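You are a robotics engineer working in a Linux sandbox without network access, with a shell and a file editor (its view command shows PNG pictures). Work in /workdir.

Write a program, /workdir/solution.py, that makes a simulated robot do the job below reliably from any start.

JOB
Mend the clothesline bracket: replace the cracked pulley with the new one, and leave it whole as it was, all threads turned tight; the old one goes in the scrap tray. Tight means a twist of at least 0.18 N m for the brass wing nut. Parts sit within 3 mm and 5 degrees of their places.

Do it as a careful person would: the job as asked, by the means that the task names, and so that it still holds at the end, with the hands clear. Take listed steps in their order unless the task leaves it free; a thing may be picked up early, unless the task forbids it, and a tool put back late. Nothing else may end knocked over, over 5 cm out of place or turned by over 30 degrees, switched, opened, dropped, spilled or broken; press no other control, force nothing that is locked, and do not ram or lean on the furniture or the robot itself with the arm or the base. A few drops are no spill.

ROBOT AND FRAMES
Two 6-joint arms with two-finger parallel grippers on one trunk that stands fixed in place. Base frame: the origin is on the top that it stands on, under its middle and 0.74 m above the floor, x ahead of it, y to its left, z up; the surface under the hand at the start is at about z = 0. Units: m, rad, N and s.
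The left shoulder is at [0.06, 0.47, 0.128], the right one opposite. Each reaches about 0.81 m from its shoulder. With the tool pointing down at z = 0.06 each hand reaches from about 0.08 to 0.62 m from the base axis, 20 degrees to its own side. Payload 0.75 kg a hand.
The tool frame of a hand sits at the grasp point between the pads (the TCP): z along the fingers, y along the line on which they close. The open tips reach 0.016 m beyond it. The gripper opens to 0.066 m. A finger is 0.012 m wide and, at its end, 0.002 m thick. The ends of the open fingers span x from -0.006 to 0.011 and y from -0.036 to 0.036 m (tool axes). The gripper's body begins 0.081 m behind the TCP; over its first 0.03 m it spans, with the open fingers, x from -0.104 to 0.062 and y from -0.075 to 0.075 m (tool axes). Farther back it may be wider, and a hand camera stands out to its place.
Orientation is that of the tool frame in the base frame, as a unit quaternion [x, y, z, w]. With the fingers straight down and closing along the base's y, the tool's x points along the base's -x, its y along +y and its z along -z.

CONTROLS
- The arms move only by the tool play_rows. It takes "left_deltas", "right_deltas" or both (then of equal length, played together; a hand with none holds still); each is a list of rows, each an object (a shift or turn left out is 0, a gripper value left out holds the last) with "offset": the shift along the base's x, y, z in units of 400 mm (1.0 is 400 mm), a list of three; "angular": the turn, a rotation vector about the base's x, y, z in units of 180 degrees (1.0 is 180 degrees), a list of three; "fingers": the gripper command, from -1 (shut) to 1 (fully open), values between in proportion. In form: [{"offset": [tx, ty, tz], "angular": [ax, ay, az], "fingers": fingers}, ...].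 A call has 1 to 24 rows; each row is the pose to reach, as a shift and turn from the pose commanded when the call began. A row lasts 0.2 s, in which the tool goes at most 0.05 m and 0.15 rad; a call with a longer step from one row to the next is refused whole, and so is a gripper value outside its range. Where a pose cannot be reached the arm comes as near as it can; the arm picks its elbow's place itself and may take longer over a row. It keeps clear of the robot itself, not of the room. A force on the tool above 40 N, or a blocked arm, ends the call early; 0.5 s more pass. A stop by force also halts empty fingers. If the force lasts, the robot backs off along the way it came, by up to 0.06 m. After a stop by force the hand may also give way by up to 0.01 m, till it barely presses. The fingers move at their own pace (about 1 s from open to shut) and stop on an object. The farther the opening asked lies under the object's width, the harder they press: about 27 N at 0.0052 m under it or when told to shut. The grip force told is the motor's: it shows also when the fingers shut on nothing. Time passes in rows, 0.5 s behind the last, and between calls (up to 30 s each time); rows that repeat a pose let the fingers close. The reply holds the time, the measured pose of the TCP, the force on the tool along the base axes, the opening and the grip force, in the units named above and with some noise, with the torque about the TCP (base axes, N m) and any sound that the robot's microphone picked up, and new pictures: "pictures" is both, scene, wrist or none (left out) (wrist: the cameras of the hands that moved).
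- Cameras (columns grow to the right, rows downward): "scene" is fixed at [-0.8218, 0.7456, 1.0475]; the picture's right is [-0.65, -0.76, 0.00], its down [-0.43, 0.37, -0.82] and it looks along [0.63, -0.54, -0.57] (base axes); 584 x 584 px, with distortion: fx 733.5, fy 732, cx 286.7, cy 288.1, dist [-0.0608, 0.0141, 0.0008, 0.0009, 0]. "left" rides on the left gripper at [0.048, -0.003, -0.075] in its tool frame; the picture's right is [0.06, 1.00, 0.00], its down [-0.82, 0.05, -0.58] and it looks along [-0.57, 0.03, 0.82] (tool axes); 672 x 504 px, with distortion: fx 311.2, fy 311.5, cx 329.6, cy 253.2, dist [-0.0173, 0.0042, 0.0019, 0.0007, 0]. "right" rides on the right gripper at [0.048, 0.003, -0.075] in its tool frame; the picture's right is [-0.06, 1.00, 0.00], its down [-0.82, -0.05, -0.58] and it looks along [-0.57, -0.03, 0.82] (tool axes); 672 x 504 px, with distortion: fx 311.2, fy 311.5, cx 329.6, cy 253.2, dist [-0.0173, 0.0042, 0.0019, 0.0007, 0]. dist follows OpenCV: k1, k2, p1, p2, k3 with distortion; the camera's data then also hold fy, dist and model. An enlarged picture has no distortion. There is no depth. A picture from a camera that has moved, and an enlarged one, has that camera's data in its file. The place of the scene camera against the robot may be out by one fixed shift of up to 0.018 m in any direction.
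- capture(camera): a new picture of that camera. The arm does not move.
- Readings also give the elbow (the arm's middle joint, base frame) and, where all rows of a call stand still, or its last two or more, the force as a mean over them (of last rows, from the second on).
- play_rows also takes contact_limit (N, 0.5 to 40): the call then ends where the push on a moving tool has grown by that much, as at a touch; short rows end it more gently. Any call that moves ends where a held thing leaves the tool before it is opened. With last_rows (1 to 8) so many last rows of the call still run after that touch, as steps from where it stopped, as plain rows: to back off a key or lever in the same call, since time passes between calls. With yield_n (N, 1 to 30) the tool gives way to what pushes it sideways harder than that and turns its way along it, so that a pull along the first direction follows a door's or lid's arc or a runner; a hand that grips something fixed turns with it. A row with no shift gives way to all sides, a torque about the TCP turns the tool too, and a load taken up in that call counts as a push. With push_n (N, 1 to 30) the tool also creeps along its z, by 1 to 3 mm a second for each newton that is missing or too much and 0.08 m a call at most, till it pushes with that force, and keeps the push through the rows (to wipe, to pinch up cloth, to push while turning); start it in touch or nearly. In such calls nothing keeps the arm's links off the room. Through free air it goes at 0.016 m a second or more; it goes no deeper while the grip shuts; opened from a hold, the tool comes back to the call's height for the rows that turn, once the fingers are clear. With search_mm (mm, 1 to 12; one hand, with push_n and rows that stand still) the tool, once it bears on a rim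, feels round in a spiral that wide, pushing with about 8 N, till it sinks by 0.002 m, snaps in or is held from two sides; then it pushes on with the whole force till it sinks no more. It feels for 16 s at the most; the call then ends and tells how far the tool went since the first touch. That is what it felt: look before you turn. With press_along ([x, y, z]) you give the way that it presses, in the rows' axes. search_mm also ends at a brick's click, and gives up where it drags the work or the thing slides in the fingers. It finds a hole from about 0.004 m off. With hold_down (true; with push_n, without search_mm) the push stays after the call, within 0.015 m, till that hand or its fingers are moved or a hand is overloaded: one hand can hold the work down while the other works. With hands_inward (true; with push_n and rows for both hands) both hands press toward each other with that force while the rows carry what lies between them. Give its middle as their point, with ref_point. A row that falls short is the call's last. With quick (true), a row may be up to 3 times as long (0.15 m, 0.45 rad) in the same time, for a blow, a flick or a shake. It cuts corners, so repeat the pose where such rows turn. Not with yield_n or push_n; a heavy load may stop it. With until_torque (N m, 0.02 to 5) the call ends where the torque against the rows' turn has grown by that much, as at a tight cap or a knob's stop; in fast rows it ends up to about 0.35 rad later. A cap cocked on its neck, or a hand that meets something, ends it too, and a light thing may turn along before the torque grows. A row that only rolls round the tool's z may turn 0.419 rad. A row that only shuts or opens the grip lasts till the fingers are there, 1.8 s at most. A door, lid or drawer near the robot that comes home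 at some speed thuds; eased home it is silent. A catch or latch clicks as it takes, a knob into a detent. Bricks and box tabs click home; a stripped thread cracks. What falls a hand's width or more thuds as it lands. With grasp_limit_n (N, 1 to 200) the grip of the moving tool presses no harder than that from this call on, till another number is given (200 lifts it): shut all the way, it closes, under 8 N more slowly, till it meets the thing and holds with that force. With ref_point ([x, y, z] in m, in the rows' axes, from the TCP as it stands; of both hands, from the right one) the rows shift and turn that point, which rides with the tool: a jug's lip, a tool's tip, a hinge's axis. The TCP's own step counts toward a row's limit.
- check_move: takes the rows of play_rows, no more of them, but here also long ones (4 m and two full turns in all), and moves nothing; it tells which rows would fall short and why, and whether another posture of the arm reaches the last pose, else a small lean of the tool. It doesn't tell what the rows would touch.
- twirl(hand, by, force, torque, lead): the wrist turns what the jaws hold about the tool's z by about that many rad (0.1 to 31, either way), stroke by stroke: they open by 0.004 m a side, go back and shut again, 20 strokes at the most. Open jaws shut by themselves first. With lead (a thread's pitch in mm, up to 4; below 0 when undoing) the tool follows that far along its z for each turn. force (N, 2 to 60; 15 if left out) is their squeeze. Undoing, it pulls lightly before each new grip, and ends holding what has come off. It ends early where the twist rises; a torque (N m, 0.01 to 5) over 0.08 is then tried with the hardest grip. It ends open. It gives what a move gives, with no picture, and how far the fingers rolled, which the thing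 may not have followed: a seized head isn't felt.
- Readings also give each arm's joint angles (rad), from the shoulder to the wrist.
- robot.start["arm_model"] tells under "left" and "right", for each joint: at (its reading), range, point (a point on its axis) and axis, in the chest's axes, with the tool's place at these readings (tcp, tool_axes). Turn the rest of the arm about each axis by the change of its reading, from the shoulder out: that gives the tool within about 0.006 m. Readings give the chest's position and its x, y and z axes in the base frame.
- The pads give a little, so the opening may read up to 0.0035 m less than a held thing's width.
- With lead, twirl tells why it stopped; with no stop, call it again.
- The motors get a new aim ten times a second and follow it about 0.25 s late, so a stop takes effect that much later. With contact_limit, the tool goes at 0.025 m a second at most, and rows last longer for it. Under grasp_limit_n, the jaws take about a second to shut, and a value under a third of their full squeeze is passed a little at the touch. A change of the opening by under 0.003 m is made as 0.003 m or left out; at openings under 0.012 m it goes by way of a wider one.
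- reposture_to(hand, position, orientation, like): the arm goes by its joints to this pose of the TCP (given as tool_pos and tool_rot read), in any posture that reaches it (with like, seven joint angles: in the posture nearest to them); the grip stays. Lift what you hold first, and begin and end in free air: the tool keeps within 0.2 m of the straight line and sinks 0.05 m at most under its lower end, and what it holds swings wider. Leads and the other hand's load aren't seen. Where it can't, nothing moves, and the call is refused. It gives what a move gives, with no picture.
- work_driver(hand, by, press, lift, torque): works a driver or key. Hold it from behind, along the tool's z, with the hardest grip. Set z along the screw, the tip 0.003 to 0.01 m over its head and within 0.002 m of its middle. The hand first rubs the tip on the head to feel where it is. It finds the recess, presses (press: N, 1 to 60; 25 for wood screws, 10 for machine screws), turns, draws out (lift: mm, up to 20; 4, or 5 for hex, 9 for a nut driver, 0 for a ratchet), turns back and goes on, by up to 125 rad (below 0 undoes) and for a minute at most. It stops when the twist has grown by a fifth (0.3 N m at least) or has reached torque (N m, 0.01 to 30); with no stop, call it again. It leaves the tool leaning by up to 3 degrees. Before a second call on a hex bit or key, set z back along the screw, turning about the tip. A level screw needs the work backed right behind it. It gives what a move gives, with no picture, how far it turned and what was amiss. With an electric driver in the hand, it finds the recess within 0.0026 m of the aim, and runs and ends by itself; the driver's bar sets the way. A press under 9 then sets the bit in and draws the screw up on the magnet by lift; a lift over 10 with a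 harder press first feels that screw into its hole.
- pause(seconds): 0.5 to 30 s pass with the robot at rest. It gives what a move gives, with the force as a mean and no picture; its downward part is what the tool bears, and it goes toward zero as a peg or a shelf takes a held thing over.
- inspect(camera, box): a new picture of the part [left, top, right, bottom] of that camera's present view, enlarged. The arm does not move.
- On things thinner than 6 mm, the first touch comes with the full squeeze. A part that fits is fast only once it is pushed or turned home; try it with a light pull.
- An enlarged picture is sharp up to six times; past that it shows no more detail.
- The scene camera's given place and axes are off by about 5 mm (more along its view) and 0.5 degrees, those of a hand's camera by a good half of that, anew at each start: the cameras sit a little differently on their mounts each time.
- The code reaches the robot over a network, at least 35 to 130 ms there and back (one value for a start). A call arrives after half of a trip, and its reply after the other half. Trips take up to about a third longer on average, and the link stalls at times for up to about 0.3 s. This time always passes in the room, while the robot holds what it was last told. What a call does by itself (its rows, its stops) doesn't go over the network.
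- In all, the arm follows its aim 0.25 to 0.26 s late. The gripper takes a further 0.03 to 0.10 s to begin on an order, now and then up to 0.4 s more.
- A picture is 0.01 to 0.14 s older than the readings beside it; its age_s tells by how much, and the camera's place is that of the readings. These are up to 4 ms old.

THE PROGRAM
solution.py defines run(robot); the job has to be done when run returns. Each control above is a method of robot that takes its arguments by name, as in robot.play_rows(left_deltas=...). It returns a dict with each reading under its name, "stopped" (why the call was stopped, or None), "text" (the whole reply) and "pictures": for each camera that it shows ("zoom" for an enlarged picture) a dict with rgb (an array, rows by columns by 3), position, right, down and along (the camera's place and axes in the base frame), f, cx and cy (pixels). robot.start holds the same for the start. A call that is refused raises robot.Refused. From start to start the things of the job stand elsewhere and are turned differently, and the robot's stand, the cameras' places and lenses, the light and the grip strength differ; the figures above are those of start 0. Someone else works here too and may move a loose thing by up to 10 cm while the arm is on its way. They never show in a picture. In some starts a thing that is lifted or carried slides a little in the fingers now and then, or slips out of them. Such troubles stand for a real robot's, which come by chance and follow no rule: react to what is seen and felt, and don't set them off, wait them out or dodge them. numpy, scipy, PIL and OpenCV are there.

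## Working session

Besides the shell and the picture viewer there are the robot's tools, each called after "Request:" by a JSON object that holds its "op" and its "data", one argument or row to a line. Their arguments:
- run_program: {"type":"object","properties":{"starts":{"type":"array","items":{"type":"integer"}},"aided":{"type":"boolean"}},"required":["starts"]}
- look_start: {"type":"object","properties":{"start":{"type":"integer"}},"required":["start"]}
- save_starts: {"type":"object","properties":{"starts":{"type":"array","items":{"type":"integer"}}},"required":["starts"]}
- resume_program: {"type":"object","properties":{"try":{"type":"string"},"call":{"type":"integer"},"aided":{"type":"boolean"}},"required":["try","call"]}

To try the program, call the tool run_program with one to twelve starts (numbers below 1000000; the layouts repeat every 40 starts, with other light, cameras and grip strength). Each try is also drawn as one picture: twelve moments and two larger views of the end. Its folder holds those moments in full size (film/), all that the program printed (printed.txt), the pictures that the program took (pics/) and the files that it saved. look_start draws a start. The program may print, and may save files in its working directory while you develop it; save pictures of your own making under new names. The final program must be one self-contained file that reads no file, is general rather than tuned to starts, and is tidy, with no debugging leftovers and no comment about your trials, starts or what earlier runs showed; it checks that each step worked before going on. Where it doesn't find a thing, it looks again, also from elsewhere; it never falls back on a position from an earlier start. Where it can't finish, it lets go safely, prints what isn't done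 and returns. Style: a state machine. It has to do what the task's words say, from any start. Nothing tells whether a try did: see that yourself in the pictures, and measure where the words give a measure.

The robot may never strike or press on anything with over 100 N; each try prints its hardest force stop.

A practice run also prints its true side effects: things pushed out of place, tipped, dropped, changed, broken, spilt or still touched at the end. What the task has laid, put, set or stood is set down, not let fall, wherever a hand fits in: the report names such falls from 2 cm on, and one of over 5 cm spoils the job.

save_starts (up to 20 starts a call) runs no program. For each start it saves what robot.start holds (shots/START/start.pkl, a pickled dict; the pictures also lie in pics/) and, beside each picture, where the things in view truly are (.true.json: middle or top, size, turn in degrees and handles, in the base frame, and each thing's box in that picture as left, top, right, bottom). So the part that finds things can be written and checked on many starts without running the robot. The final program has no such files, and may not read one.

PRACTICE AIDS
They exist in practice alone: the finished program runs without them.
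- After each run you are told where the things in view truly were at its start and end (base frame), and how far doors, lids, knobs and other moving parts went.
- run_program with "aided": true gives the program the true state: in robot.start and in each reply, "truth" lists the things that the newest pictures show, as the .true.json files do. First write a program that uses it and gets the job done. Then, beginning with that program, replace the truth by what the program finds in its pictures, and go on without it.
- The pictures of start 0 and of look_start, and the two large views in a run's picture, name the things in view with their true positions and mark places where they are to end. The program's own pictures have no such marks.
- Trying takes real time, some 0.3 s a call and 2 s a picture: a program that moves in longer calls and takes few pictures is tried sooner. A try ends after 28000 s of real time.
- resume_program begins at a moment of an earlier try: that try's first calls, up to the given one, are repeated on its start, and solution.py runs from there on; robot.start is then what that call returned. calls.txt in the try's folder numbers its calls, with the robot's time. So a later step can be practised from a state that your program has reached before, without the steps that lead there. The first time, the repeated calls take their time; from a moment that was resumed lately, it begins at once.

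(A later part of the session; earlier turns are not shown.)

Request:
{"op": "run_program", "data": {
  "starts": [41,42,45,46,47,48,49,50,51,112,106,92],
  "aided": true
}}

```text
start 41: the program ran to its end; ended at 721 s after 367 calls; force stops 0; side effects: none; picture: runs/028_start41/film.png
truly, at the start (base frame, m): pulley middle [0.195, -0.015, 0.068], turned -90.0 degrees; pulley middle [0.233, -0.379, 0.009], turned 146.0 degrees; pulley middle [0.195, -0.195, 0.068], turned -90.0 degrees; keeper bar middle [0.195, -0.105, 0.083], turned -90.0 degrees; brass wing nut middle [0.195, -0.015, 0.099], turned -90.0 degrees; brass wing nut middle [0.195, -0.195, 0.099], turned -90.0 degrees; cracked pulley middle [0.195, -0.105, 0.068], turned -90.0 degrees; scrap tray top [0.23, 0.195, 0.004], turned -86.0 degrees; leaflet middle [0.453, -0.192, 0.133], turned -96.0 degrees; scrap tray middle [0.23, 0.195, 0.014], turned -86.0 degrees
truly, at the end (base frame, m): pulley middle [0.195, -0.015, 0.068], turned -90.0 degrees; pulley middle [0.233, -0.379, 0.009], turned 146.0 degrees; pulley middle [0.195, -0.195, 0.068], turned -90.0 degrees; keeper bar middle [0.076, -0.186, 0.005], turned -90.0 degrees; brass wing nut middle [0.329, -0.037, 0.006], turned 77.0 degrees; brass wing nut middle [0.077, -0.275, 0.021], turned 92.0 degrees; cracked pulley middle [0.196, -0.08, 0.083], turned 19.0 degrees; scrap tray top [0.23, 0.195, 0.004], turned -86.0 degrees; leaflet middle [0.453, -0.192, 0.133], turned -96.0 degrees; scrap tray middle [0.23, 0.195, 0.014], turned -86.0 degrees
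DROP wing nut [0.6, 1.1, 29.4] -> ([-2.8, -91.4, 105.0], 91.0, 0)
DROP wing nut [2.7, -5.5, 20.9] -> ([130.7, 63.1, 6.0], 77.0, 116)
DROP cracked pulley [-0.8, 3.1, 38.5] -> ([-2.3, 19.8, 83.0], 19.0, 90)
calls 367 time 720.4

start 42: the program ran to its end; ended at 805 s after 409 calls; force stops 0; side effects: none; picture: runs/028_start42/film.png
truly, at the start (base frame, m): pulley middle [0.195, -0.015, 0.068], turned -90.0 degrees; pulley middle [0.179, -0.377, 0.009], turned 133.0 degrees; pulley middle [0.195, -0.195, 0.068], turned -90.0 degrees; keeper bar middle [0.195, -0.105, 0.083], turned -90.0 degrees; brass wing nut middle [0.195, -0.015, 0.099], turned -90.0 degrees; brass wing nut middle [0.195, -0.195, 0.099], turned -90.0 degrees; cracked pulley middle [0.195, -0.105, 0.068], turned -90.0 degrees; scrap tray top [0.23, 0.195, 0.004], turned -86.0 degrees; leaflet middle [0.419, -0.163, 0.133], turned -83.0 degrees; scrap tray middle [0.23, 0.195, 0.014], turned -86.0 degrees
truly, at the end (base frame, m): pulley middle [0.194, -0.015, 0.068], turned -91.0 degrees; pulley middle [0.179, -0.377, 0.009], turned 133.0 degrees; pulley middle [0.195, -0.195, 0.068], turned -90.0 degrees; keeper bar middle [0.301, -0.117, 0.005], turned -82.0 degrees; brass wing nut middle [0.076, -0.049, 0.007], turned 154.0 degrees; brass wing nut middle [0.205, -0.282, 0.007], turned 14.0 degrees; cracked pulley middle [0.195, -0.105, 0.068], turned -91.0 degrees; scrap tray top [0.23, 0.195, 0.004], turned -86.0 degrees; leaflet middle [0.419, -0.163, 0.133], turned -83.0 degrees; scrap tray middle [0.23, 0.195, 0.014], turned -86.0 degrees
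DROP wing nut [-4.3, -6.7, 24.0] -> ([3.3, -177.6, 7.0], 14.0, 90)
DROP wing nut [-2.2, -1.7, 28.4] -> ([-126.2, 53.8, 7.0], 154.0, 90)
DROP keeper bar [1.0, -1.5, 43.7] -> ([99.1, -14.5, 5.0], -82.0, 0)
DROP cracked pulley [2.9, 0.6, 40.7] -> ([-7.3, -2.6, 68.0], -91.0, 0)
calls 409 time 804.8

start 45: the program ran to its end; ended at 735 s after 354 calls; force stops 0; side effects: none; picture: runs/028_start45/film.png
truly, at the start (base frame, m): pulley middle [0.195, -0.015, 0.068], turned -90.0 degrees; pulley middle [0.312, -0.244, 0.009], turned 135.0 degrees; pulley middle [0.195, -0.195, 0.068], turned -90.0 degrees; keeper bar middle [0.195, -0.105, 0.083], turned -90.0 degrees; brass wing nut middle [0.195, -0.015, 0.099], turned -90.0 degrees; brass wing nut middle [0.195, -0.195, 0.099], turned -90.0 degrees; cracked pulley middle [0.195, -0.105, 0.068], turned -90.0 degrees; scrap tray top [0.23, 0.195, 0.004], turned -86.0 degrees; leaflet middle [0.487, 0.026, 0.133], turned -85.0 degrees; scrap tray middle [0.23, 0.195, 0.014], turned -86.0 degrees
truly, at the end (base frame, m): pulley middle [0.195, -0.015, 0.068], turned -90.0 degrees; pulley middle [0.318, -0.241, 0.009], turned 134.0 degrees; pulley middle [0.195, -0.195, 0.068], turned -90.0 degrees; keeper bar middle [0.195, -0.11, 0.107], turned -90.0 degrees; brass wing nut middle [0.102, -0.096, 0.011], turned 165.0 degrees; cracked pulley middle [0.195, -0.105, 0.068], turned -90.0 degrees; scrap tray top [0.23, 0.195, 0.004], turned -86.0 degrees; leaflet middle [0.487, 0.026, 0.133], turned -85.0 degrees; scrap tray middle [0.23, 0.195, 0.014], turned -86.0 degrees
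DROP wing nut [0.4, -5.4, 25.6] -> ([100.5, -177.4, 7.0], 16.0, 90)
DROP wing nut [-2.6, -6.1, 22.6] -> ([-92.0, 6.8, 11.0], 165.0, 0)
DROP keeper bar [0.3, -5.8, 30.8] -> ([1.4, -7.5, 107.0], -90.0, 0)
calls 354 time 735.3

start 46: the program ran to its end; ended at 803 s after 434 calls; force stops 0; side effects: tendedero cracked was dropped, not set down; picture: runs/028_start46/film.png
truly, at the start (base frame, m): pulley middle [0.195, -0.015, 0.068], turned -90.0 degrees; pulley middle [0.128, -0.328, 0.009], turned 130.0 degrees; pulley middle [0.195, -0.195, 0.068], turned -90.0 degrees; keeper bar middle [0.195, -0.105, 0.083], turned -90.0 degrees; brass wing nut middle [0.195, -0.015, 0.099], turned -90.0 degrees; brass wing nut middle [0.195, -0.195, 0.099], turned -90.0 degrees; cracked pulley middle [0.195, -0.105, 0.068], turned -90.0 degrees; scrap tray top [0.23, 0.195, 0.004], turned -86.0 degrees; scrap tray middle [0.23, 0.195, 0.014], turned -86.0 degrees; leaflet middle [0.563, -0.062, 0.133], turned -97.0 degrees
truly, at the end (base frame, m): pulley middle [0.196, -0.015, 0.068], turned -90.0 degrees; pulley middle [0.237, -0.122, 0.028], turned -178.0 degrees; pulley middle [0.196, -0.195, 0.068], turned -90.0 degrees; keeper bar middle [0.142, -0.105, 0.005], turned -93.0 degrees; brass wing nut middle [0.082, -0.078, 0.007], turned 151.0 degrees; brass wing nut middle [0.106, -0.221, 0.007], turned -176.0 degrees; cracked pulley middle [0.136, -0.122, 0.019], turned -59.0 degrees; scrap tray top [0.23, 0.195, 0.004], turned -86.0 degrees; leaflet middle [0.563, -0.062, 0.133], turned -97.0 degrees; scrap tray middle [0.23, 0.195, 0.014], turned -86.0 degrees
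DROP wing nut [-2.5, -3.4, 28.6] -> ([-74.5, -114.8, 7.0], -130.0, 90)
DROP wing nut [-1.5, -0.4, 22.9] -> ([-4.1, 85.4, 105.0], 74.0, 0)
DROP keeper bar [-3.0, -2.9, 34.3] -> ([-58.2, -5.2, 5.0], -93.0, 0)
DROP cracked pulley [-8.1, -3.2, 46.8] -> ([-63.3, -22.5, 19.0], -59.0, 180)
DROP new pulley [2.5, -1.5, 43.8] -> ([38.2, -22.4, 28.0], -178.0, 90)
calls 434 time 802.5

start 47: the program ran to its end; ended at 906 s after 471 calls; force stops 0; side effects: tendedero cracked was dropped, not set down; picture: runs/028_start47/film.png
truly, at the start (base frame, m): pulley middle [0.195, -0.015, 0.068], turned -90.0 degrees; pulley middle [0.171, -0.364, 0.009], turned 41.0 degrees; pulley middle [0.195, -0.195, 0.068], turned -90.0 degrees; keeper bar middle [0.195, -0.105, 0.083], turned -90.0 degrees; brass wing nut middle [0.195, -0.015, 0.099], turned -90.0 degrees; brass wing nut middle [0.195, -0.195, 0.099], turned -90.0 degrees; cracked pulley middle [0.195, -0.105, 0.068], turned -90.0 degrees; scrap tray top [0.23, 0.195, 0.004], turned -86.0 degrees; leaflet middle [0.52, -0.047, 0.133], turned -106.0 degrees; scrap tray middle [0.23, 0.195, 0.014], turned -86.0 degrees
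truly, at the end (base frame, m): pulley middle [0.195, -0.015, 0.068], turned -90.0 degrees; pulley middle [0.195, -0.105, 0.068], turned 59.0 degrees; pulley middle [0.195, -0.195, 0.068], turned -90.0 degrees; keeper bar middle [0.079, -0.19, 0.005], turned 90.0 degrees; brass wing nut middle [0.339, -0.029, 0.007], turned -163.0 degrees; brass wing nut middle [0.162, -0.188, 0.007], turned 103.0 degrees; cracked pulley middle [0.303, -0.113, 0.009], turned -122.0 degrees; scrap tray top [0.23, 0.195, 0.004], turned -86.0 degrees; scrap tray middle [0.23, 0.195, 0.014], turned -86.0 degrees; leaflet middle [0.52, -0.047, 0.133], turned -106.0 degrees
DROP wing nut [-1.4, -4.2, 25.0] -> ([-44.7, -81.9, 7.0], 103.0, 90)
DROP wing nut [4.0, 1.1, 45.6] -> ([132.3, 73.8, 7.0], -163.0, 90)
DROP cracked pulley [7.2, 0.2, 53.5] -> ([96.5, -9.7, 9.0], -122.0, 180)
DROP new pulley [4.6, -1.3, 56.7] -> ([-12.3, -2.7, 68.0], 59.0, 0)
calls 471 time 906.1

start 48: the program ran to its end; ended at 808 s after 395 calls; force stops 0; side effects: none; picture: runs/028_start48/film.png
truly, at the start (base frame, m): pulley middle [0.195, -0.015, 0.068], turned -90.0 degrees; pulley middle [0.068, -0.257, 0.009], turned 135.0 degrees; pulley middle [0.195, -0.195, 0.068], turned -90.0 degrees; keeper bar middle [0.195, -0.105, 0.083], turned -90.0 degrees; brass wing nut middle [0.195, -0.015, 0.099], turned -90.0 degrees; brass wing nut middle [0.195, -0.195, 0.099], turned -90.0 degrees; cracked pulley middle [0.195, -0.105, 0.068], turned -90.0 degrees; scrap tray top [0.23, 0.195, 0.004], turned -86.0 degrees; leaflet middle [0.432, -0.155, 0.133], turned -69.0 degrees; scrap tray middle [0.23, 0.195, 0.014], turned -86.0 degrees
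truly, at the end (base frame, m): pulley middle [0.195, -0.015, 0.068], turned -90.0 degrees; pulley middle [0.068, -0.257, 0.009], turned 135.0 degrees; pulley middle [0.195, -0.195, 0.068], turned -90.0 degrees; keeper bar middle [0.295, -0.365, 0.005], turned -90.0 degrees; brass wing nut middle [0.132, -0.025, 0.007], turned -102.0 degrees; brass wing nut middle [0.195, -0.302, 0.011], turned 80.0 degrees; cracked pulley middle [0.202, -0.123, 0.082], turned -137.0 degrees; scrap tray top [0.23, 0.195, 0.004], turned -86.0 degrees; leaflet middle [0.432, -0.155, 0.133], turned -69.0 degrees; scrap tray middle [0.23, 0.195, 0.014], turned -86.0 degrees
DROP wing nut [-1.4, -6.5, 37.3] -> ([-7.3, -197.9, 11.0], 80.0, 0)
DROP wing nut [-2.9, -1.5, 29.3] -> ([-69.5, 78.6, 7.0], -102.0, 90)
DROP cracked pulley [3.1, -5.0, 35.2] -> ([1.4, -20.0, 82.0], -137.0, 90)
calls 395 time 807.6

start 49: the program ran to its end; ended at 799 s after 434 calls; force stops 0; side effects: none; picture: runs/028_start49/film.png
truly, at the start (base frame, m): pulley middle [0.195, -0.015, 0.068], turned -90.0 degrees; pulley middle [0.099, -0.153, 0.009], turned 137.0 degrees; pulley middle [0.195, -0.195, 0.068], turned -90.0 degrees; keeper bar middle [0.195, -0.105, 0.083], turned -90.0 degrees; brass wing nut middle [0.195, -0.015, 0.099], turned -90.0 degrees; brass wing nut middle [0.195, -0.195, 0.099], turned -90.0 degrees; cracked pulley middle [0.195, -0.105, 0.068], turned -90.0 degrees; scrap tray top [0.23, 0.195, 0.004], turned -86.0 degrees; leaflet middle [0.49, -0.16, 0.133], turned -71.0 degrees; scrap tray middle [0.23, 0.195, 0.014], turned -86.0 degrees
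truly, at the end (base frame, m): pulley middle [0.196, -0.015, 0.068], turned -90.0 degrees; pulley middle [0.264, -0.194, 0.009], turned 92.0 degrees; pulley middle [0.196, -0.195, 0.068], turned -90.0 degrees; keeper bar middle [0.113, -0.102, 0.005], turned -86.0 degrees; brass wing nut middle [0.143, -0.01, 0.007], turned 163.0 degrees; brass wing nut middle [0.149, -0.152, 0.007], turned -90.0 degrees; cracked pulley middle [0.145, -0.044, 0.028], turned 139.0 degrees; scrap tray top [0.23, 0.195, 0.004], turned -86.0 degrees; leaflet middle [0.49, -0.16, 0.133], turned -71.0 degrees; scrap tray middle [0.23, 0.195, 0.014], turned -86.0 degrees
DROP wing nut [0.5, 0.1, 24.6] -> ([0.7, -91.5, 105.0], 83.0, 0)
DROP wing nut [-4.1, 3.3, 37.6] -> ([-63.9, 85.0, 6.0], 160.0, 116)
DROP keeper bar [-4.2, 1.2, 32.2] -> ([-82.0, -2.3, 5.0], -86.0, 0)
DROP cracked pulley [-7.0, 5.2, 34.6] -> ([-48.6, 54.9, 28.0], 139.0, 90)
DROP new pulley [3.1, 7.6, 47.8] -> ([70.4, -97.3, 9.0], 92.0, 0)
calls 434 time 799.1

start 50: the program ran to its end; ended at 761 s after 372 calls; force stops 0; side effects: none; picture: runs/028_start50/film.png
truly, at the start (base frame, m): pulley middle [0.195, -0.015, 0.068], turned -90.0 degrees; pulley middle [0.272, -0.18, 0.009], turned -10.0 degrees; pulley middle [0.195, -0.195, 0.068], turned -90.0 degrees; keeper bar middle [0.195, -0.105, 0.083], turned -90.0 degrees; brass wing nut middle [0.195, -0.015, 0.099], turned -90.0 degrees; brass wing nut middle [0.195, -0.195, 0.099], turned -90.0 degrees; cracked pulley middle [0.195, -0.105, 0.068], turned -90.0 degrees; scrap tray top [0.23, 0.195, 0.004], turned -86.0 degrees; leaflet middle [0.463, -0.092, 0.133], turned -82.0 degrees; scrap tray middle [0.23, 0.195, 0.014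], turned -86.0 degrees
truly, at the end (base frame, m): pulley middle [0.195, -0.015, 0.068], turned -89.0 degrees; pulley middle [0.272, -0.18, 0.009], turned -10.0 degrees; pulley middle [0.195, -0.195, 0.068], turned -90.0 degrees; keeper bar middle [0.076, -0.196, 0.005], turned 89.0 degrees; brass wing nut middle [0.175, -0.101, 0.011], turned -5.0 degrees; brass wing nut middle [0.111, -0.209, 0.006], turned 74.0 degrees; cracked pulley middle [0.195, -0.105, 0.068], turned -89.0 degrees; scrap tray top [0.23, 0.195, 0.004], turned -86.0 degrees; leaflet middle [0.463, -0.092, 0.133], turned -82.0 degrees; scrap tray middle [0.23, 0.195, 0.014], turned -86.0 degrees
DROP wing nut [-1.7, -2.9, 20.9] -> ([-109.9, -92.7, 7.0], 117.0, 90)
DROP wing nut [-0.7, -3.3, 32.4] -> ([-7.6, 73.5, 103.0], 78.0, 62)
DROP cracked pulley [1.1, 0.7, 53.2] -> ([-4.4, -3.5, 68.0], -89.0, 0)
calls 372 time 761.0

start 51: the program ran to its end; ended at 762 s after 384 calls; force stops 0; side effects: none; picture: runs/028_start51/film.png
truly, at the start (base frame, m): pulley middle [0.195, -0.015, 0.068], turned -90.0 degrees; pulley middle [0.153, -0.347, 0.009], turned -72.0 degrees; pulley middle [0.195, -0.195, 0.068], turned -90.0 degrees; keeper bar middle [0.195, -0.105, 0.083], turned -90.0 degrees; brass wing nut middle [0.195, -0.015, 0.099], turned -90.0 degrees; brass wing nut middle [0.195, -0.195, 0.099], turned -90.0 degrees; cracked pulley middle [0.195, -0.105, 0.068], turned -90.0 degrees; scrap tray top [0.23, 0.195, 0.004], turned -86.0 degrees; leaflet middle [0.44, -0.229, 0.133], turned -81.0 degrees; scrap tray middle [0.23, 0.195, 0.014], turned -86.0 degrees
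truly, at the end (base frame, m): pulley middle [0.194, -0.015, 0.068], turned -90.0 degrees; pulley middle [0.153, -0.347, 0.009], turned -72.0 degrees; pulley middle [0.194, -0.195, 0.068], turned -91.0 degrees; keeper bar middle [0.257, -0.103, 0.005], turned -92.0 degrees; brass wing nut middle [0.33, -0.012, 0.007], turned -115.0 degrees; brass wing nut middle [0.315, -0.23, 0.011], turned -54.0 degrees; cracked pulley middle [0.195, -0.105, 0.068], turned -90.0 degrees; scrap tray top [0.23, 0.195, 0.004], turned -86.0 degrees; leaflet middle [0.44, -0.229, 0.133], turned -81.0 degrees; scrap tray middle [0.23, 0.195, 0.014], turned -86.0 degrees
DROP wing nut [6.1, 7.8, 22.2] -> ([5.1, -81.8, 99.0], 84.0, 0)
DROP wing nut [3.0, -0.7, 36.1] -> ([132.9, 87.1, 7.0], -115.0, 90)
DROP keeper bar [1.6, -0.9, 36.0] -> ([61.3, -4.0, 5.0], -92.0, 0)
DROP cracked pulley [-0.1, 4.8, 52.7] -> ([-1.0, -6.1, 68.0], -90.0, 0)
calls 384 time 761.6

start 112: the program ran to its end; ended at 714 s after 376 calls; force stops 0; side effects: none; picture: runs/028_start112/film.png
truly, at the start (base frame, m): pulley middle [0.205, 0.065, 0.068], turned 90.0 degrees; pulley middle [0.013, 0.207, 0.009], turned 62.0 degrees; pulley middle [0.205, 0.245, 0.068], turned 90.0 degrees; keeper bar middle [0.205, 0.155, 0.083], turned 90.0 degrees; brass wing nut middle [0.205, 0.065, 0.099], turned 90.0 degrees; brass wing nut middle [0.205, 0.245, 0.099], turned 90.0 degrees; cracked pulley middle [0.205, 0.155, 0.068], turned 90.0 degrees; scrap tray top [0.17, -0.145, 0.004], turned 94.0 degrees
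truly, at the end (base frame, m): pulley middle [0.205, 0.065, 0.068], turned 91.0 degrees; pulley middle [0.013, 0.207, 0.009], turned 62.0 degrees; pulley middle [0.205, 0.245, 0.068], turned 90.0 degrees; keeper bar middle [0.323, 0.175, 0.005], turned 90.0 degrees; brass wing nut middle [0.246, 0.069, 0.006], turned 148.0 degrees; brass wing nut middle [0.132, 0.258, 0.006], turned -40.0 degrees; cracked pulley middle [0.205, 0.155, 0.068], turned 90.0 degrees; scrap tray top [0.17, -0.145, 0.004], turned 94.0 degrees; scrap tray middle [0.17, -0.145, 0.014], turned 94.0 degrees; leaflet middle [-0.17, 0.182, 0.133], turned 89.0 degrees
DROP wing nut [0.3, -4.4, 27.4] -> ([-79.0, 101.1, 6.0], -40.0, 116)
DROP wing nut [2.8, -2.8, 34.2] -> ([33.8, -86.3, 6.0], 148.0, 116)
DROP cracked pulley [1.2, -1.4, 46.8] -> ([-8.2, 0.6, 68.0], 90.0, 0)
calls 376 time 714.2

start 106: the program ran to its end; ended at 797 s after 427 calls; force stops 0; side effects: tendedero cracked was dropped, not set down; picture: runs/028_start106/film.png
truly, at the start (base frame, m): pulley middle [0.105, -0.035, 0.068], turned 90.0 degrees; pulley middle [0.228, 0.064, 0.009], turned -143.0 degrees; pulley middle [0.105, 0.145, 0.068], turned 90.0 degrees; keeper bar middle [0.105, 0.055, 0.083], turned 90.0 degrees; brass wing nut middle [0.105, -0.035, 0.099], turned 90.0 degrees; brass wing nut middle [0.105, 0.145, 0.099], turned 90.0 degrees; cracked pulley middle [0.105, 0.055, 0.068], turned 90.0 degrees; scrap tray top [0.07, -0.245, 0.004], turned 94.0 degrees; scrap tray middle [0.07, -0.245, 0.014], turned 94.0 degrees
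truly, at the end (base frame, m): pulley middle [0.105, -0.035, 0.068], turned 90.0 degrees; pulley middle [0.262, -0.068, 0.009], turned -164.0 degrees; pulley middle [0.105, 0.146, 0.068], turned 90.0 degrees; keeper bar middle [0.326, 0.155, 0.005], turned 90.0 degrees; brass wing nut middle [0.054, -0.023, 0.007], turned -94.0 degrees; brass wing nut middle [0.324, 0.233, 0.021], turned -86.0 degrees; cracked pulley middle [0.187, 0.104, 0.009], turned -111.0 degrees; scrap tray middle [0.07, -0.245, 0.014], turned 94.0 degrees
DROP wing nut [-2.1, -8.5, 29.0] -> ([-14.4, 80.5, 99.0], -85.0, 0)
DROP wing nut [-2.4, -3.2, 28.3] -> ([-61.1, -79.9, 7.0], -94.0, 90)
DROP cracked pulley [0.6, 5.8, 35.7] -> ([83.3, 42.1, 19.0], -109.0, 24)
DROP new pulley [6.0, -4.6, 48.1] -> ([145.0, -122.7, 9.0], -164.0, 0)
calls 427 time 796.5

start 92: the program ran to its end; ended at 891 s after 423 calls; force stops 0; side effects: none; picture: runs/028_start92/film.png
truly, at the start (base frame, m): pulley middle [0.295, -0.015, 0.068], turned -90.0 degrees; pulley middle [0.263, -0.407, 0.009], turned -49.0 degrees; pulley middle [0.295, -0.195, 0.068], turned -90.0 degrees; keeper bar middle [0.295, -0.105, 0.083], turned -90.0 degrees; brass wing nut middle [0.295, -0.015, 0.099], turned -90.0 degrees; brass wing nut middle [0.295, -0.195, 0.099], turned -90.0 degrees; cracked pulley middle [0.295, -0.105, 0.068], turned -90.0 degrees; scrap tray top [0.33, 0.195, 0.004], turned -86.0 degrees; scrap tray middle [0.33, 0.195, 0.014], turned -86.0 degrees; leaflet middle [0.593, -0.068, 0.133], turned -82.0 degrees
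truly, at the end (base frame, m): pulley middle [0.295, -0.015, 0.068], turned -90.0 degrees; pulley middle [0.263, -0.407, 0.009], turned -49.0 degrees; pulley middle [0.295, -0.195, 0.068], turned -90.0 degrees; keeper bar middle [0.156, -0.108, 0.005], turned -90.0 degrees; brass wing nut middle [0.157, -0.018, 0.021], turned 64.0 degrees; brass wing nut middle [0.407, -0.218, 0.006], turned 2.0 degrees; cracked pulley middle [0.295, -0.105, 0.068], turned -91.0 degrees; scrap tray top [0.33, 0.195, 0.004], turned -86.0 degrees; leaflet middle [0.593, -0.068, 0.133], turned -82.0 degrees; scrap tray middle [0.33, 0.195, 0.014], turned -86.0 degrees
DROP wing nut [4.7, -1.8, 37.7] -> ([115.9, -117.0, 6.0], 2.0, 116)
DROP wing nut [1.1, -2.2, 44.0] -> ([2.6, 83.6, 105.0], 64.0, 0)
DROP cracked pulley [-0.5, -0.4, 48.1] -> ([3.3, -6.3, 68.0], -91.0, 0)
calls 423 time 890.3
```

```bash
cd /workdir/dev; ls; ls src; wc -l src/*; cat build.sh
```

```text
a0.py
a1.py
am0.py
br0.py
build.sh
cal0.py
col0.py
col1.py
dev_drop.py
dev_tail.py
e1.py
e10.py
e11.py
e12.py
e13.py
e14.py
e15.py
e16.py
e17.py
e2.py
e3.py
e4.py
e5.py
e6.py
e7.py
e8.py
e9.py
ed.py
exp_a.py
fing.py
fr0.py
gains.pkl
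kin0.py
last.sh
m0.py
m1.py
mont.py
mounts.pkl
poses.pkl
r1.py
r2.py
rec.py
scan.py
src
src_ctx4
src_ctx6a
sup.py
t1.py
t10.py
t2.py
t3.py
t4.py
t5.py
t6.py
t7.py
t8.py
t9.py
tv.py
vis0.py
xlib.py
00_head.py
10_shapes.py
20_sight.py
30_arm.py
40_room.py
50_plan.py
60_job.py
   95 src/00_head.py
  123 src/10_shapes.py
  215 src/20_sight.py
  223 src/30_arm.py
  230 src/40_room.py
  168 src/50_plan.py
  487 src/60_job.py
 1541 total
#!/bin/bash
# build.sh [final | SAVE_ALL level]
cd /workdir/dev
if [ "$1" = final ]; then cat src/*.py > ../solution.py; else cat src/*.py dev_tail.py | sed "s/^SAVE_ALL = 0/SAVE_ALL = ${1:-0}/; s/^MAX_TROUBLES = 5/MAX_TROUBLES = ${2:-5}/" > ../solution.py; fi
python3 -m py_compile ../solution.py && wc -l ../solution.py
```

```bash
cd /workdir/dev; cat src/00_head.py src/10_shapes.py src/20_sight.py
```

```text
"""Mend the clothesline bracket: swap its cracked pulley for the new one.

The hand cameras are aligned on their own fingers and the arms on the bracket.  Every
loose thing is followed by fitting its shape to the pictures.  A state machine (Job)
picks the next step from what is known about the things and checks each step by sight.
Lengths are in metres, except in the shape tables, which are in millimetres.
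"""
import itertools
from collections import Counter, namedtuple

import cv2
import numpy as np
from scipy import ndimage
from scipy.spatial import ConvexHull
from scipy.spatial.transform import Rotation

# ---------------------------------------------------------------- poses

UP = np.array([0.0, 0.0, 1.0])


def turn(vector):
    return cv2.Rodrigues(np.asarray(vector, float))[0]


def frame(rotation, position):
    pose = np.eye(4)
    pose[:3, :3], pose[:3, 3] = rotation, position
    return pose


def at(x=0.0, y=0.0, z=0.0, yaw=0.0):
    return frame(turn([0, 0, yaw]), [x, y, z])


def turned(x=0.0, y=0.0, z=0.0):
    return frame(turn([x, y, z]), [0, 0, 0])


def inverse(pose):
    return frame(pose[:3, :3].T, -pose[:3, :3].T @ pose[:3, 3])


def apply(pose, points):
    return np.asarray(points) @ pose[:3, :3].T + pose[:3, 3]


def gap(goal, pose):
    """The shift and the turn (six numbers) that bring pose to goal."""
    return np.r_[goal[:3, 3] - pose[:3, 3], Rotation.from_matrix(goal[:3, :3] @ pose[:3, :3].T).as_rotvec()]


def moved(pose, change):
    return frame(turn(change[3:]) @ pose[:3, :3], pose[:3, 3] + change[:3])


def shifted(pose, shift):
    return frame(pose[:3, :3], pose[:3, 3] + shift)


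def spun(pose, pivot, angle):
    """The pose turned about the upright line through pivot, anticlockwise from above."""
    return at(*pivot, angle) @ at(*-pivot) @ pose


def level(pose):
    return at(*pose[:3, 3], yaw_of(pose))


def yaw_of(pose):
    return np.arctan2(pose[1, 0], pose[0, 0])


def yaw_from(start, pose):
    return wrap(yaw_of(pose) - yaw_of(start))


def tilt_of(pose):
    return np.arccos(np.clip(pose[2, 2], -1, 1))


def apart(one, other):
    """The level distance between two poses."""
    return np.hypot(*(one[:2, 3] - other[:2, 3]))


def wrap(angle, period=2 * np.pi):
    return (angle + period / 2) % period - period / 2


def hand_down(x, y, z, yaw=0.0, lean=0.0):
    """A tool pose with the fingers down, leant about the line on which they close."""
    return at(x, y, z, yaw) @ turned(y=np.pi + lean)


# ---------------------------------------------------------------- shapes

# A body is a list of convex parts.  A part without a colour only hides what lies behind
# it.  Its weight tells how surely its outline shows; at 0 the outline is not used.
Part = namedtuple('Part', 'colour points weight', defaults=[1])


def angles(count, span=2 * np.pi):
    return np.arange(count) * span / count


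def box(xs, ys, zs):
    return np.array(list(itertools.product(xs, ys, zs))) / 1000


def disc(radius, zs, x=0, y=0, corners=40):
    return np.array([(x + radius * np.cos(a), y + radius * np.sin(a), z) for a in angles(corners) for z in zs]) / 1000


def pulley_body(colour, x=0, z=0):
    return [Part(colour, disc(28, (z, z + 2.5), x), 0.3), Part(colour, disc(28, (z + 15.5, z + 18), x))]


def nut_body():
    wing = ((5, 2.5), (7, 2.5), (15, 7.3), (18, 12.8), (17.6, 19), (15.5, 21), (12.5, 21), (5.5, 10.5))
    wings = [np.array([(side * x, y, z) for x, z in wing for y in (-1.6, 1.6)]) / 1000 for side in (-1, 1)]
    return [Part('brass', points) for points in [disc(7, (0, 11), corners=24)] + wings]


def bar_body():
    holes = [Part('hole', disc(3.6, (10.1,), x, corners=16)) for x in (-90, 0, 90)]
    return [Part(None, box((-112, 112), (-12, 12), (0, 9.9))), Part('grey', box((-112, 112), (-12.25, 12.25), (10,)))] + holes


def tray_body():
    corners = itertools.product((-1, 1), repeat=2)
    rings = [disc(9, (z,), sx * (51 - inset), sy * (46 - inset), 16) for sx, sy in corners for z, inset in ((0, 2), (28, 0))]
    return [Part('red', np.vstack(rings))]


def bracket_body():
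    """What stays in place: arm, blocks, wall plate, pins and the two sound pulleys."""
    parts = [Part(None, box((-163, 184), (-12.5, 12.5), (31, 55))), Part('grey', box((-160, 184), (-11, 11), (56,)), 0),
             Part(None, box((183, 188), (-41, 41), (3, 84))), Part(None, disc(4, (56.5, 86), corners=8))]
    for x in (-140, 152):
        parts += [Part(None, box((x - 16, x + 16), (-51, 51), (0, 35))), Part(None, box((x - 9, x + 9), (-15, 15), (31, 59)))]
    for x in (-90, 90):
        parts += pulley_body('green', x, 59) + [Part(None, disc(3, (88.2, 102.5), x, corners=8))]
    return parts


def finger_slice(width, side, height):
    """The corners of a finger's cross-section, so many millimetres behind its tip."""
    inner, outer, z = width * 500, width * 500 + 1.83 + 0.435 * height, 16 - height
    corners = [(-2.35 - 0.361 * height, inner + 0.102 * height), (-2.35 - 0.361 * height, outer),
               (7.6 + 0.203 * height, outer), (7.6 + 0.203 * height, inner + 0.102 * height)]
    return np.array([(x, side * y, z) for x, y in corners]) / 1000


def fingers_body(width):
    return [Part('dark', np.vstack([finger_slice(width, side, height) for height in span]), int(span[0] == 0))
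            for side in (-1, 1) for span in ((0, 40), (36, 95))]


def hand_points(width):
    """Points spread over the fingers, their rail, the camera, the handle and the wrist."""
    def grid(*spans):
        return box(*(np.linspace(low, high, 1 + int(np.ceil((high - low) / 16))) for low, high in spans))
    points = []
    for side, height in itertools.product((-1, 1), (0, 6, 12, 20, 28, 36, 45, 55, 65, 80, 95)):
        corners = finger_slice(width, side, min(height, 65))
        corners[:, 2] = (16 - height) / 1000
        corners[2:, 0] += 0.009 * (height >= 55)
        points += [corners, (corners + np.roll(corners, 1, axis=0)) / 2]
    points += [grid((-24, 24), (-75, 75), (-81, -81)), grid((45, 66), (-22, 22), (-72, -72)),
               box((-24, 0, 24), (-75, 75), (-110,)), box((66,), (-22, 0, 22), (-95,)),
               grid((-110, -30), (-22, 22), (-106, -106)), box((-110,), (-22, 0, 22), (-126, -146)),
               disc(34, (-125, -155, -185, -215), corners=8)]
    return np.vstack(points)


def solid(points):
    """The faces of a convex solid, as rows of outward normal and offset."""
    return np.unique(ConvexHull(points).equations.round(5), axis=0)


def solids_of(body):
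    return [solid(part.points) for part in body if np.ptp(part.points[:, 2]) > 0]


def grasp_at(height, yaw, lean=0.0, x=0.0, y=0.0):
    """The tool's pose on a thing when the middle of the pads' ends is at that height on it."""
    return hand_down(x, y, height, yaw, lean) @ at(-0.0023, 0, -0.012)


# points: spread over its surface; yaws: turns at which it looks different; width: across the grasp;
# opening: of the fingers that go round it; grasps: the tool's poses on it, in groups of like ones.
Kind = namedtuple('Kind', 'body solids points height yaws width opening grasps')


def pulley_kind(colour):
    points = disc(28, (0, 18), corners=16)
    grasps = [[grasp_at(0.007, yaw, lean) for yaw in angles(16)] for lean in np.radians([0, -15, 15, -30, 30])]
    return Kind(pulley_body(colour), [solid(points)], points, 0.018, [0.0], 0.056, 0.066, grasps)


HUB = 0.008     # the height at which a wing nut is held
NUT = Kind(nut_body(), solids_of(nut_body()), np.vstack([part.points for part in nut_body()])[::3], 0.021,
           angles(12, np.pi), 0.014, 0.05, [[grasp_at(HUB, yaw) for yaw in angles(2)]])
BAR = Kind(bar_body(), solids_of(bar_body()), box(np.linspace(-112, 112, 15), (-12, 12), (0, 10)), 0.01,
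           angles(24, np.pi), 0.024, 0.05, [[grasp_at(0.006, yaw)] for yaw in angles(2)])
TRAY = Kind(tray_body(),
            [solid(box((side * 54, side * 60), (-55, 55), (0, 28))) for side in (-1, 1)]
            + [solid(box((-60, 60), (side * 49, side * 55), (0, 28))) for side in (-1, 1)],
            box(np.linspace(-58, 58, 7), np.linspace(-53, 53, 7), (2, 20)), 0.028, angles(12, np.pi), 0.003, 0.024,
            [[grasp_at(0.02, yaw + flip, 0, *apply(at(yaw=yaw), [along, wall, 0])[:2]) for flip in angles(2)
              for yaw, wall in zip(angles(4), (0.053, 0.058) * 2) for along in (-0.03, 0, 0.03)]])
BRACKET = Kind(bracket_body(), solids_of(bracket_body()), None, 0.1, [], 0, 0, [])
POLE = [solid(disc(50, (0, 40), corners=12)),
        solid(np.vstack([disc(42, (40,), corners=12), disc(30, (110,), corners=12)])),
        solid(np.vstack([disc(23, (100,), corners=12), disc(23, (600,), -160, corners=12)]))]


# ---------------------------------------------------------------- sight

WOOD = np.array([180.0, 135.0, 78.0])
Stroke = namedtuple('Stroke', 'part own corners')
Fit = namedtuple('Fit', 'values spread support edges')


def white_balance(pictures):
    """Channel gains that bring the table top to its standard colour."""
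    pixels = np.vstack([cv2.blur(picture['rgb'], (5, 5))[:250:4, ::4].reshape(-1, 3) for picture in pictures]) + 1.0
    red, green, blue = pixels.T
    wood = (red > 50) & (blue < 0.65 * red) & (green > 0.5 * red) & (green < red)
    return WOOD / np.median(pixels[wood], axis=0) if wood.sum() > 100 else np.ones(3)


def camera_pose(picture):
    axes = np.array([picture['right'], picture['down'], picture['along']], float).T
    return frame(Rotation.from_matrix(axes).as_matrix(), picture['position'])


def sample(image, pixels):
    pixels = np.asarray(pixels, np.float32)
    return cv2.remap(image, pixels[..., 0], pixels[..., 1], cv2.INTER_LINEAR, borderMode=cv2.BORDER_REPLICATE)


class View:
    """One picture, with the camera's pose in the room and the bodies known to be in it."""

    def __init__(self, picture, gains):
        self.focus = np.array([picture['f'], picture.get('fy', picture['f'])])
        self.centre = np.array([picture['cx'], picture['cy']])
        matrix = np.eye(3)
        matrix[:2, :2], matrix[:2, 2] = np.diag(self.focus), self.centre
        rgb = cv2.undistort(np.ascontiguousarray(picture['rgb']), matrix, np.array(picture.get('dist', [0] * 5), float))
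        self.size = np.array(rgb.shape[1::-1])
        r, g, b = cv2.split(cv2.GaussianBlur(rgb * gains.astype(np.float32), (0, 0), 0.8))
        pale = b - 0.7 * g + 17
        # A field falls off across a thing's edge.  For cream, any change of colour counts.
        self.field = {'green': g - r, 'red': r - 1.4 * g, 'brass': -pale, 'grey': pale, 'cream': cv2.merge([r, g, b]),
                      'hole': -pale, 'dark': -r - g - b}
        grey = (b > 0.8 * g) & (g > 55) & (r < 1.3 * g) & (r > 0.8 * g)
        # Brass mirrors what is near it, so on steel or under the hand it is only yellower than its surroundings.
        blueness = (b + 4) / (g + 1)
        light, dim = (cv2.morphologyEx(image, cv2.MORPH_BLACKHAT, np.ones((51, 51))) for image in (pale, blueness))
        self.shows = {
            'green': g - r > 0.08 * (g + r) + 3,
            'red': r > 1.9 * g + 10,
            'brass': ((pale < -14) | (pale < 15) & (light > 32) | (blueness < 0.3) & (dim > 0.18)) & (r > 1.1 * g),
            'grey': grey,
            'cream': (g > 0.83 * r) & (g < r) & (b * r < g * (1.85 * g - 0.8 * r)) & (b < 0.88 * g) & (b > 0.5 * g) & (g > 45),
            'hole': ~grey,
            'dark': np.maximum(r, b) < 75,
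            'wood': (abs(r - 1.22 * g - 15) < 12 + np.maximum(pale, 0)) & (pale > -15) & (b < 0.87 * g) & (r > 1.15 * g) & (g > 45)}
        self.pose = np.eye(4)
        self.below = []     # (body, pose) of the things in the room
        self.above = []     # (body, pose) of the fingers and of what they hold

    def pixels(self, points):
        """Where points given in the camera's axes show."""
        return points[..., :2] / np.maximum(points[..., 2:], 1e-4) * self.focus + self.centre

    def inside(self, pixels, margin=3):
        return ((pixels > margin) & (pixels < self.size - 1 - margin)).all(axis=-1)

    def ground(self, pixel, height):
        """The point at that height which shows at the pixel, or None above the horizon."""
        ray = self.pose[:3, :3] @ np.r_[(pixel - self.centre) / self.focus, 1]
        return self.pose[:3, 3] + ray * (height - self.pose[2, 3]) / ray[2] if ray[2] < -0.2 else None

    def corners(self, part, pose):
        """The corners of a part's outline, in the camera's axes."""
        points = apply(inverse(self.pose) @ pose, part.points)
        behind = points[:, 2] < 0.01
        if behind.all():
            return None
        if behind.any():
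            a, b = points[behind][:, None], points[~behind][None]
            cuts = a + (b - a) * (0.01 - a[..., 2:]) / (b[..., 2:] - a[..., 2:])
            points = np.vstack([points[~behind], cuts.reshape(-1, 3)])
        return points[cv2.convexHull(self.pixels(points).astype(np.float32), returnPoints=False)[:, 0]]

    def paint(self, body=(), pose=None, held=False):
        """Draw all parts from the bottom up.  Gives them and, per pixel, the number of the top one."""
        def parts(bodies, own=False):
            return [(part, where, own) for parts, where in bodies for part in parts]

        def height(layer):
            heights = apply(layer[1], layer[0].points)[:, 2]
            return min(heights.mean(), heights.min() + 0.006)
        own = parts([(body, pose)], True)
        layers = sorted(parts(self.below) + own * (not held), key=height) + parts(self.above) + own * held
        strokes, numbers = [], np.full(self.size[::-1], -1, np.int16)
        for part, where, is_own in layers:
            corners = self.corners(part, where)
            if corners is None:
                continue
            outline = np.round(self.pixels(corners) * 8).astype(np.int32)
            cv2.fillConvexPoly(numbers, outline, len(strokes), shift=3)
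            if not is_own and part.colour in (None, 'dark', 'brass'):
                cv2.polylines(numbers, [outline], True, len(strokes), 4, shift=3)
            strokes.append(Stroke(part, is_own, corners))
        return strokes, numbers

    def outline(self, body, pose, held):
        """Points on the body's visible edges: per part, in the body's axes, with pixels and normals."""
        strokes, numbers = self.paint(body, pose, held)
        colours = np.array([stroke.part.colour for stroke in strokes] + [None])
        for number, (part, own, corners) in enumerate(strokes):
            if not (own and part.colour and part.weight):
                continue
            ends = np.vstack([corners, corners[:1]])
            path = self.pixels(ends)
            sides = np.diff(path, axis=0)
            length = np.r_[0, np.cumsum(np.hypot(*sides.T) + 1e-9)]
            spots = np.arange(1, length[-1], 4.0 if length[-1] > 200 else 2.5)
            pixels = np.c_[np.interp(spots, length, path[:, 0]), np.interp(spots, length, path[:, 1])]
            depths = 1 / np.interp(spots, length, 1 / ends[:, 2])
            normals = (sides[:, ::-1] * [1, -1] / np.diff(length)[:, None])[np.searchsorted(length, spots) - 1]
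            keep = self.inside(pixels, 5)
            pixels, depths, normals = pixels[keep], depths[keep], normals[keep]
            inner, outer = (numbers[tuple(np.round(pixels + step * normals).astype(int).T[::-1])] for step in (-1.5, 2.5))
            keep = (colours[inner] == part.colour) & (outer < number) & (colours[outer] != part.colour)
            if keep.any():
                points = np.c_[(pixels - self.centre) / self.focus, np.ones(len(pixels))] * depths[:, None]
                yield part, apply(inverse(pose) @ self.pose, points[keep]), pixels[keep], normals[keep]

    def edges(self, colour, pixels, normals, reach):
        """For each point, how far along its normal the colour ends, or NaN if it does not."""
        steps = np.arange(-reach - 2, reach + 2.1, 0.5)
        lines = pixels[:, None] + normals[:, None] * steps[:, None]
        field, shows = sample(self.field[colour], lines), sample(self.shows[colour].view(np.uint8), lines) > 0
        fall = field[:, 3:-5] - field[:, 5:-3]
        fall = np.linalg.norm(fall, axis=2) if fall.ndim == 3 else fall
        # Shadows on the table may pass for brass, so there a steep fall is enough.
        ends = ~shows[:, 8:] | (colour == 'brass') & (fall > 3)
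        proper = (shows[:, :-8] | shows[:, 2:-6]) & ends & self.inside(lines[:, 4:-4])
        worth = fall * proper / (1 + (steps[4:-4] / reach) ** 2)
        rows, best = np.arange(len(pixels)), np.clip(worth.argmax(axis=1), 1, fall.shape[1] - 2)
        a, b, c = (fall[rows, best + k] for k in (-1, 0, 1))
        offsets = steps[4:-4][best] + 0.5 * np.clip((a - c) / np.minimum(2 * (a - 2 * b + c), -1e-6), -1, 1)
        return np.where(proper[rows, best] & (b > 2), offsets, np.nan)

    def match(self, body, pose, reach, held=False):
        """Slide the body's picture by up to reach pixels.  Gives the best agreement (up to 1) and its pose."""
        strokes, numbers = self.paint(body, pose, held)
        own = [number for number, stroke in enumerate(strokes) if stroke.own]
        if not own:
            return 0.0, pose
        numbers = numbers[::2, ::2]
        covered = np.array([not stroke.own and number > own[0] for number, stroke in enumerate(strokes)] + [False])[numbers]
        alone = np.full(np.add(numbers.shape, 2 * reach), -1, np.int16)
        for number in own:
            outline = np.round((self.pixels(strokes[number].corners) / 2 + reach) * 8).astype(np.int32)
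            cv2.fillConvexPoly(alone, outline, number, shift=3)
        left, top, wide, high = cv2.boundingRect(cv2.dilate((alone >= 0).view(np.uint8), np.ones((9, 9))))
        half, total, most = reach // 2, 0.0, 0.0
        for colour in {part.colour for part in body} - {None, 'hole'}:
            is_colour = np.array([stroke.part.colour == colour for stroke in strokes] + [False])
            area = is_colour[alone[top:top + high, left:left + wide]].astype(np.float32)
            if area.sum() < 4:
                continue
            rim = cv2.dilate(area, np.ones((7, 7))) - area
            template = area / area.sum() - rim / max(rim.sum(), 1)
            foreign = is_colour[numbers] & ~np.isin(numbers, own)
            seen = np.pad(np.where(covered | foreign, 0, self.shows[colour][::2, ::2] - 0.5).astype(np.float32), reach + half)
            total = total + cv2.matchTemplate(seen[top:top + high + 2 * half, left:left + wide + 2 * half], template, cv2.TM_CCORR)
            most += 1
        if not most:
            return 0.0, pose
        _, best, _, spot = cv2.minMaxLoc(total)
        middle = apply(pose, np.vstack([part.points for part in body if part.colour]).mean(axis=0))
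        there = self.ground(self.pixels(apply(inverse(self.pose), middle)) + 2 * (np.array(spot) - half), middle[2])
        return (0.0, pose) if there is None else (best / most, shifted(pose, there - middle))

    def fit(self, body, place, spread, start=None, held=False, reaches=(10, 6, 3, 2)):
        """Fit the body's outline to the picture.

        place(values) gives the body's pose; the values are expected round zero, with the
        covariance spread @ spread.T.  The first edges are sought from the pose start.
        """
        x, camera = np.zeros(spread.shape[1]), inverse(self.pose)
        for reach in reaches:
            traces = list(self.outline(body, place(spread @ x) if start is None else start, held))
            if not traces:
                return Fit(spread @ x, spread, 0.0, 0)
            offsets = np.concatenate([self.edges(part.colour, pixels, normals, reach) for part, _, pixels, normals in traces])
            found = np.isfinite(offsets)
            points, pixels, normals = (np.vstack([trace[k] for trace in traces])[found] for k in (1, 2, 3))
            targets = (pixels * normals).sum(axis=1) + offsets[found]

            def misses(x):
                return (self.pixels(apply(camera @ place(spread @ x), points)) * normals).sum(axis=1) - targets
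            for scale in (100 if start is not None else reach, reach / 2, reach / 4):
                miss = misses(x)
                slopes = np.array([misses(x + step) - miss for step in np.eye(len(x)) * 1e-3]).T * 1e3
                weighted = slopes.T / (1 + (miss / scale) ** 2)
                normal = weighted @ slopes + np.eye(len(x))
                x = x - np.linalg.solve(normal, weighted @ miss + x)
            start = None
        good, weights = abs(misses(x)) < 1.2, np.concatenate([[part.weight] * len(points) for part, points, _, _ in traces])
        return Fit(spread @ x, spread @ np.linalg.inv(np.linalg.cholesky(normal)).T, weights[found][good].sum() / weights.sum(), good.sum())

    def blobs(self, colour, height):
        """The places at that height of the patches of a colour that no known body explains."""
        strokes, numbers = self.paint()
        unexplained = self.shows[colour] & np.array([stroke.part.colour not in (colour, 'dark') for stroke in strokes] + [True])[numbers]
        _, _, stats, middles = cv2.connectedComponentsWithStats(cv2.dilate(unexplained.view(np.uint8), np.ones((3, 3))))
        for area, middle in zip(stats[1:, cv2.CC_STAT_AREA], middles[1:]):
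            point = self.ground(middle, height)
            if point is not None and area > 40:
                distance = np.linalg.norm(point - self.pose[:3, 3])
                depth = (point - self.pose[:3, 3]) @ self.pose[:3, 2]
                yield point, area * depth ** 3 / distance / self.focus.prod()
```

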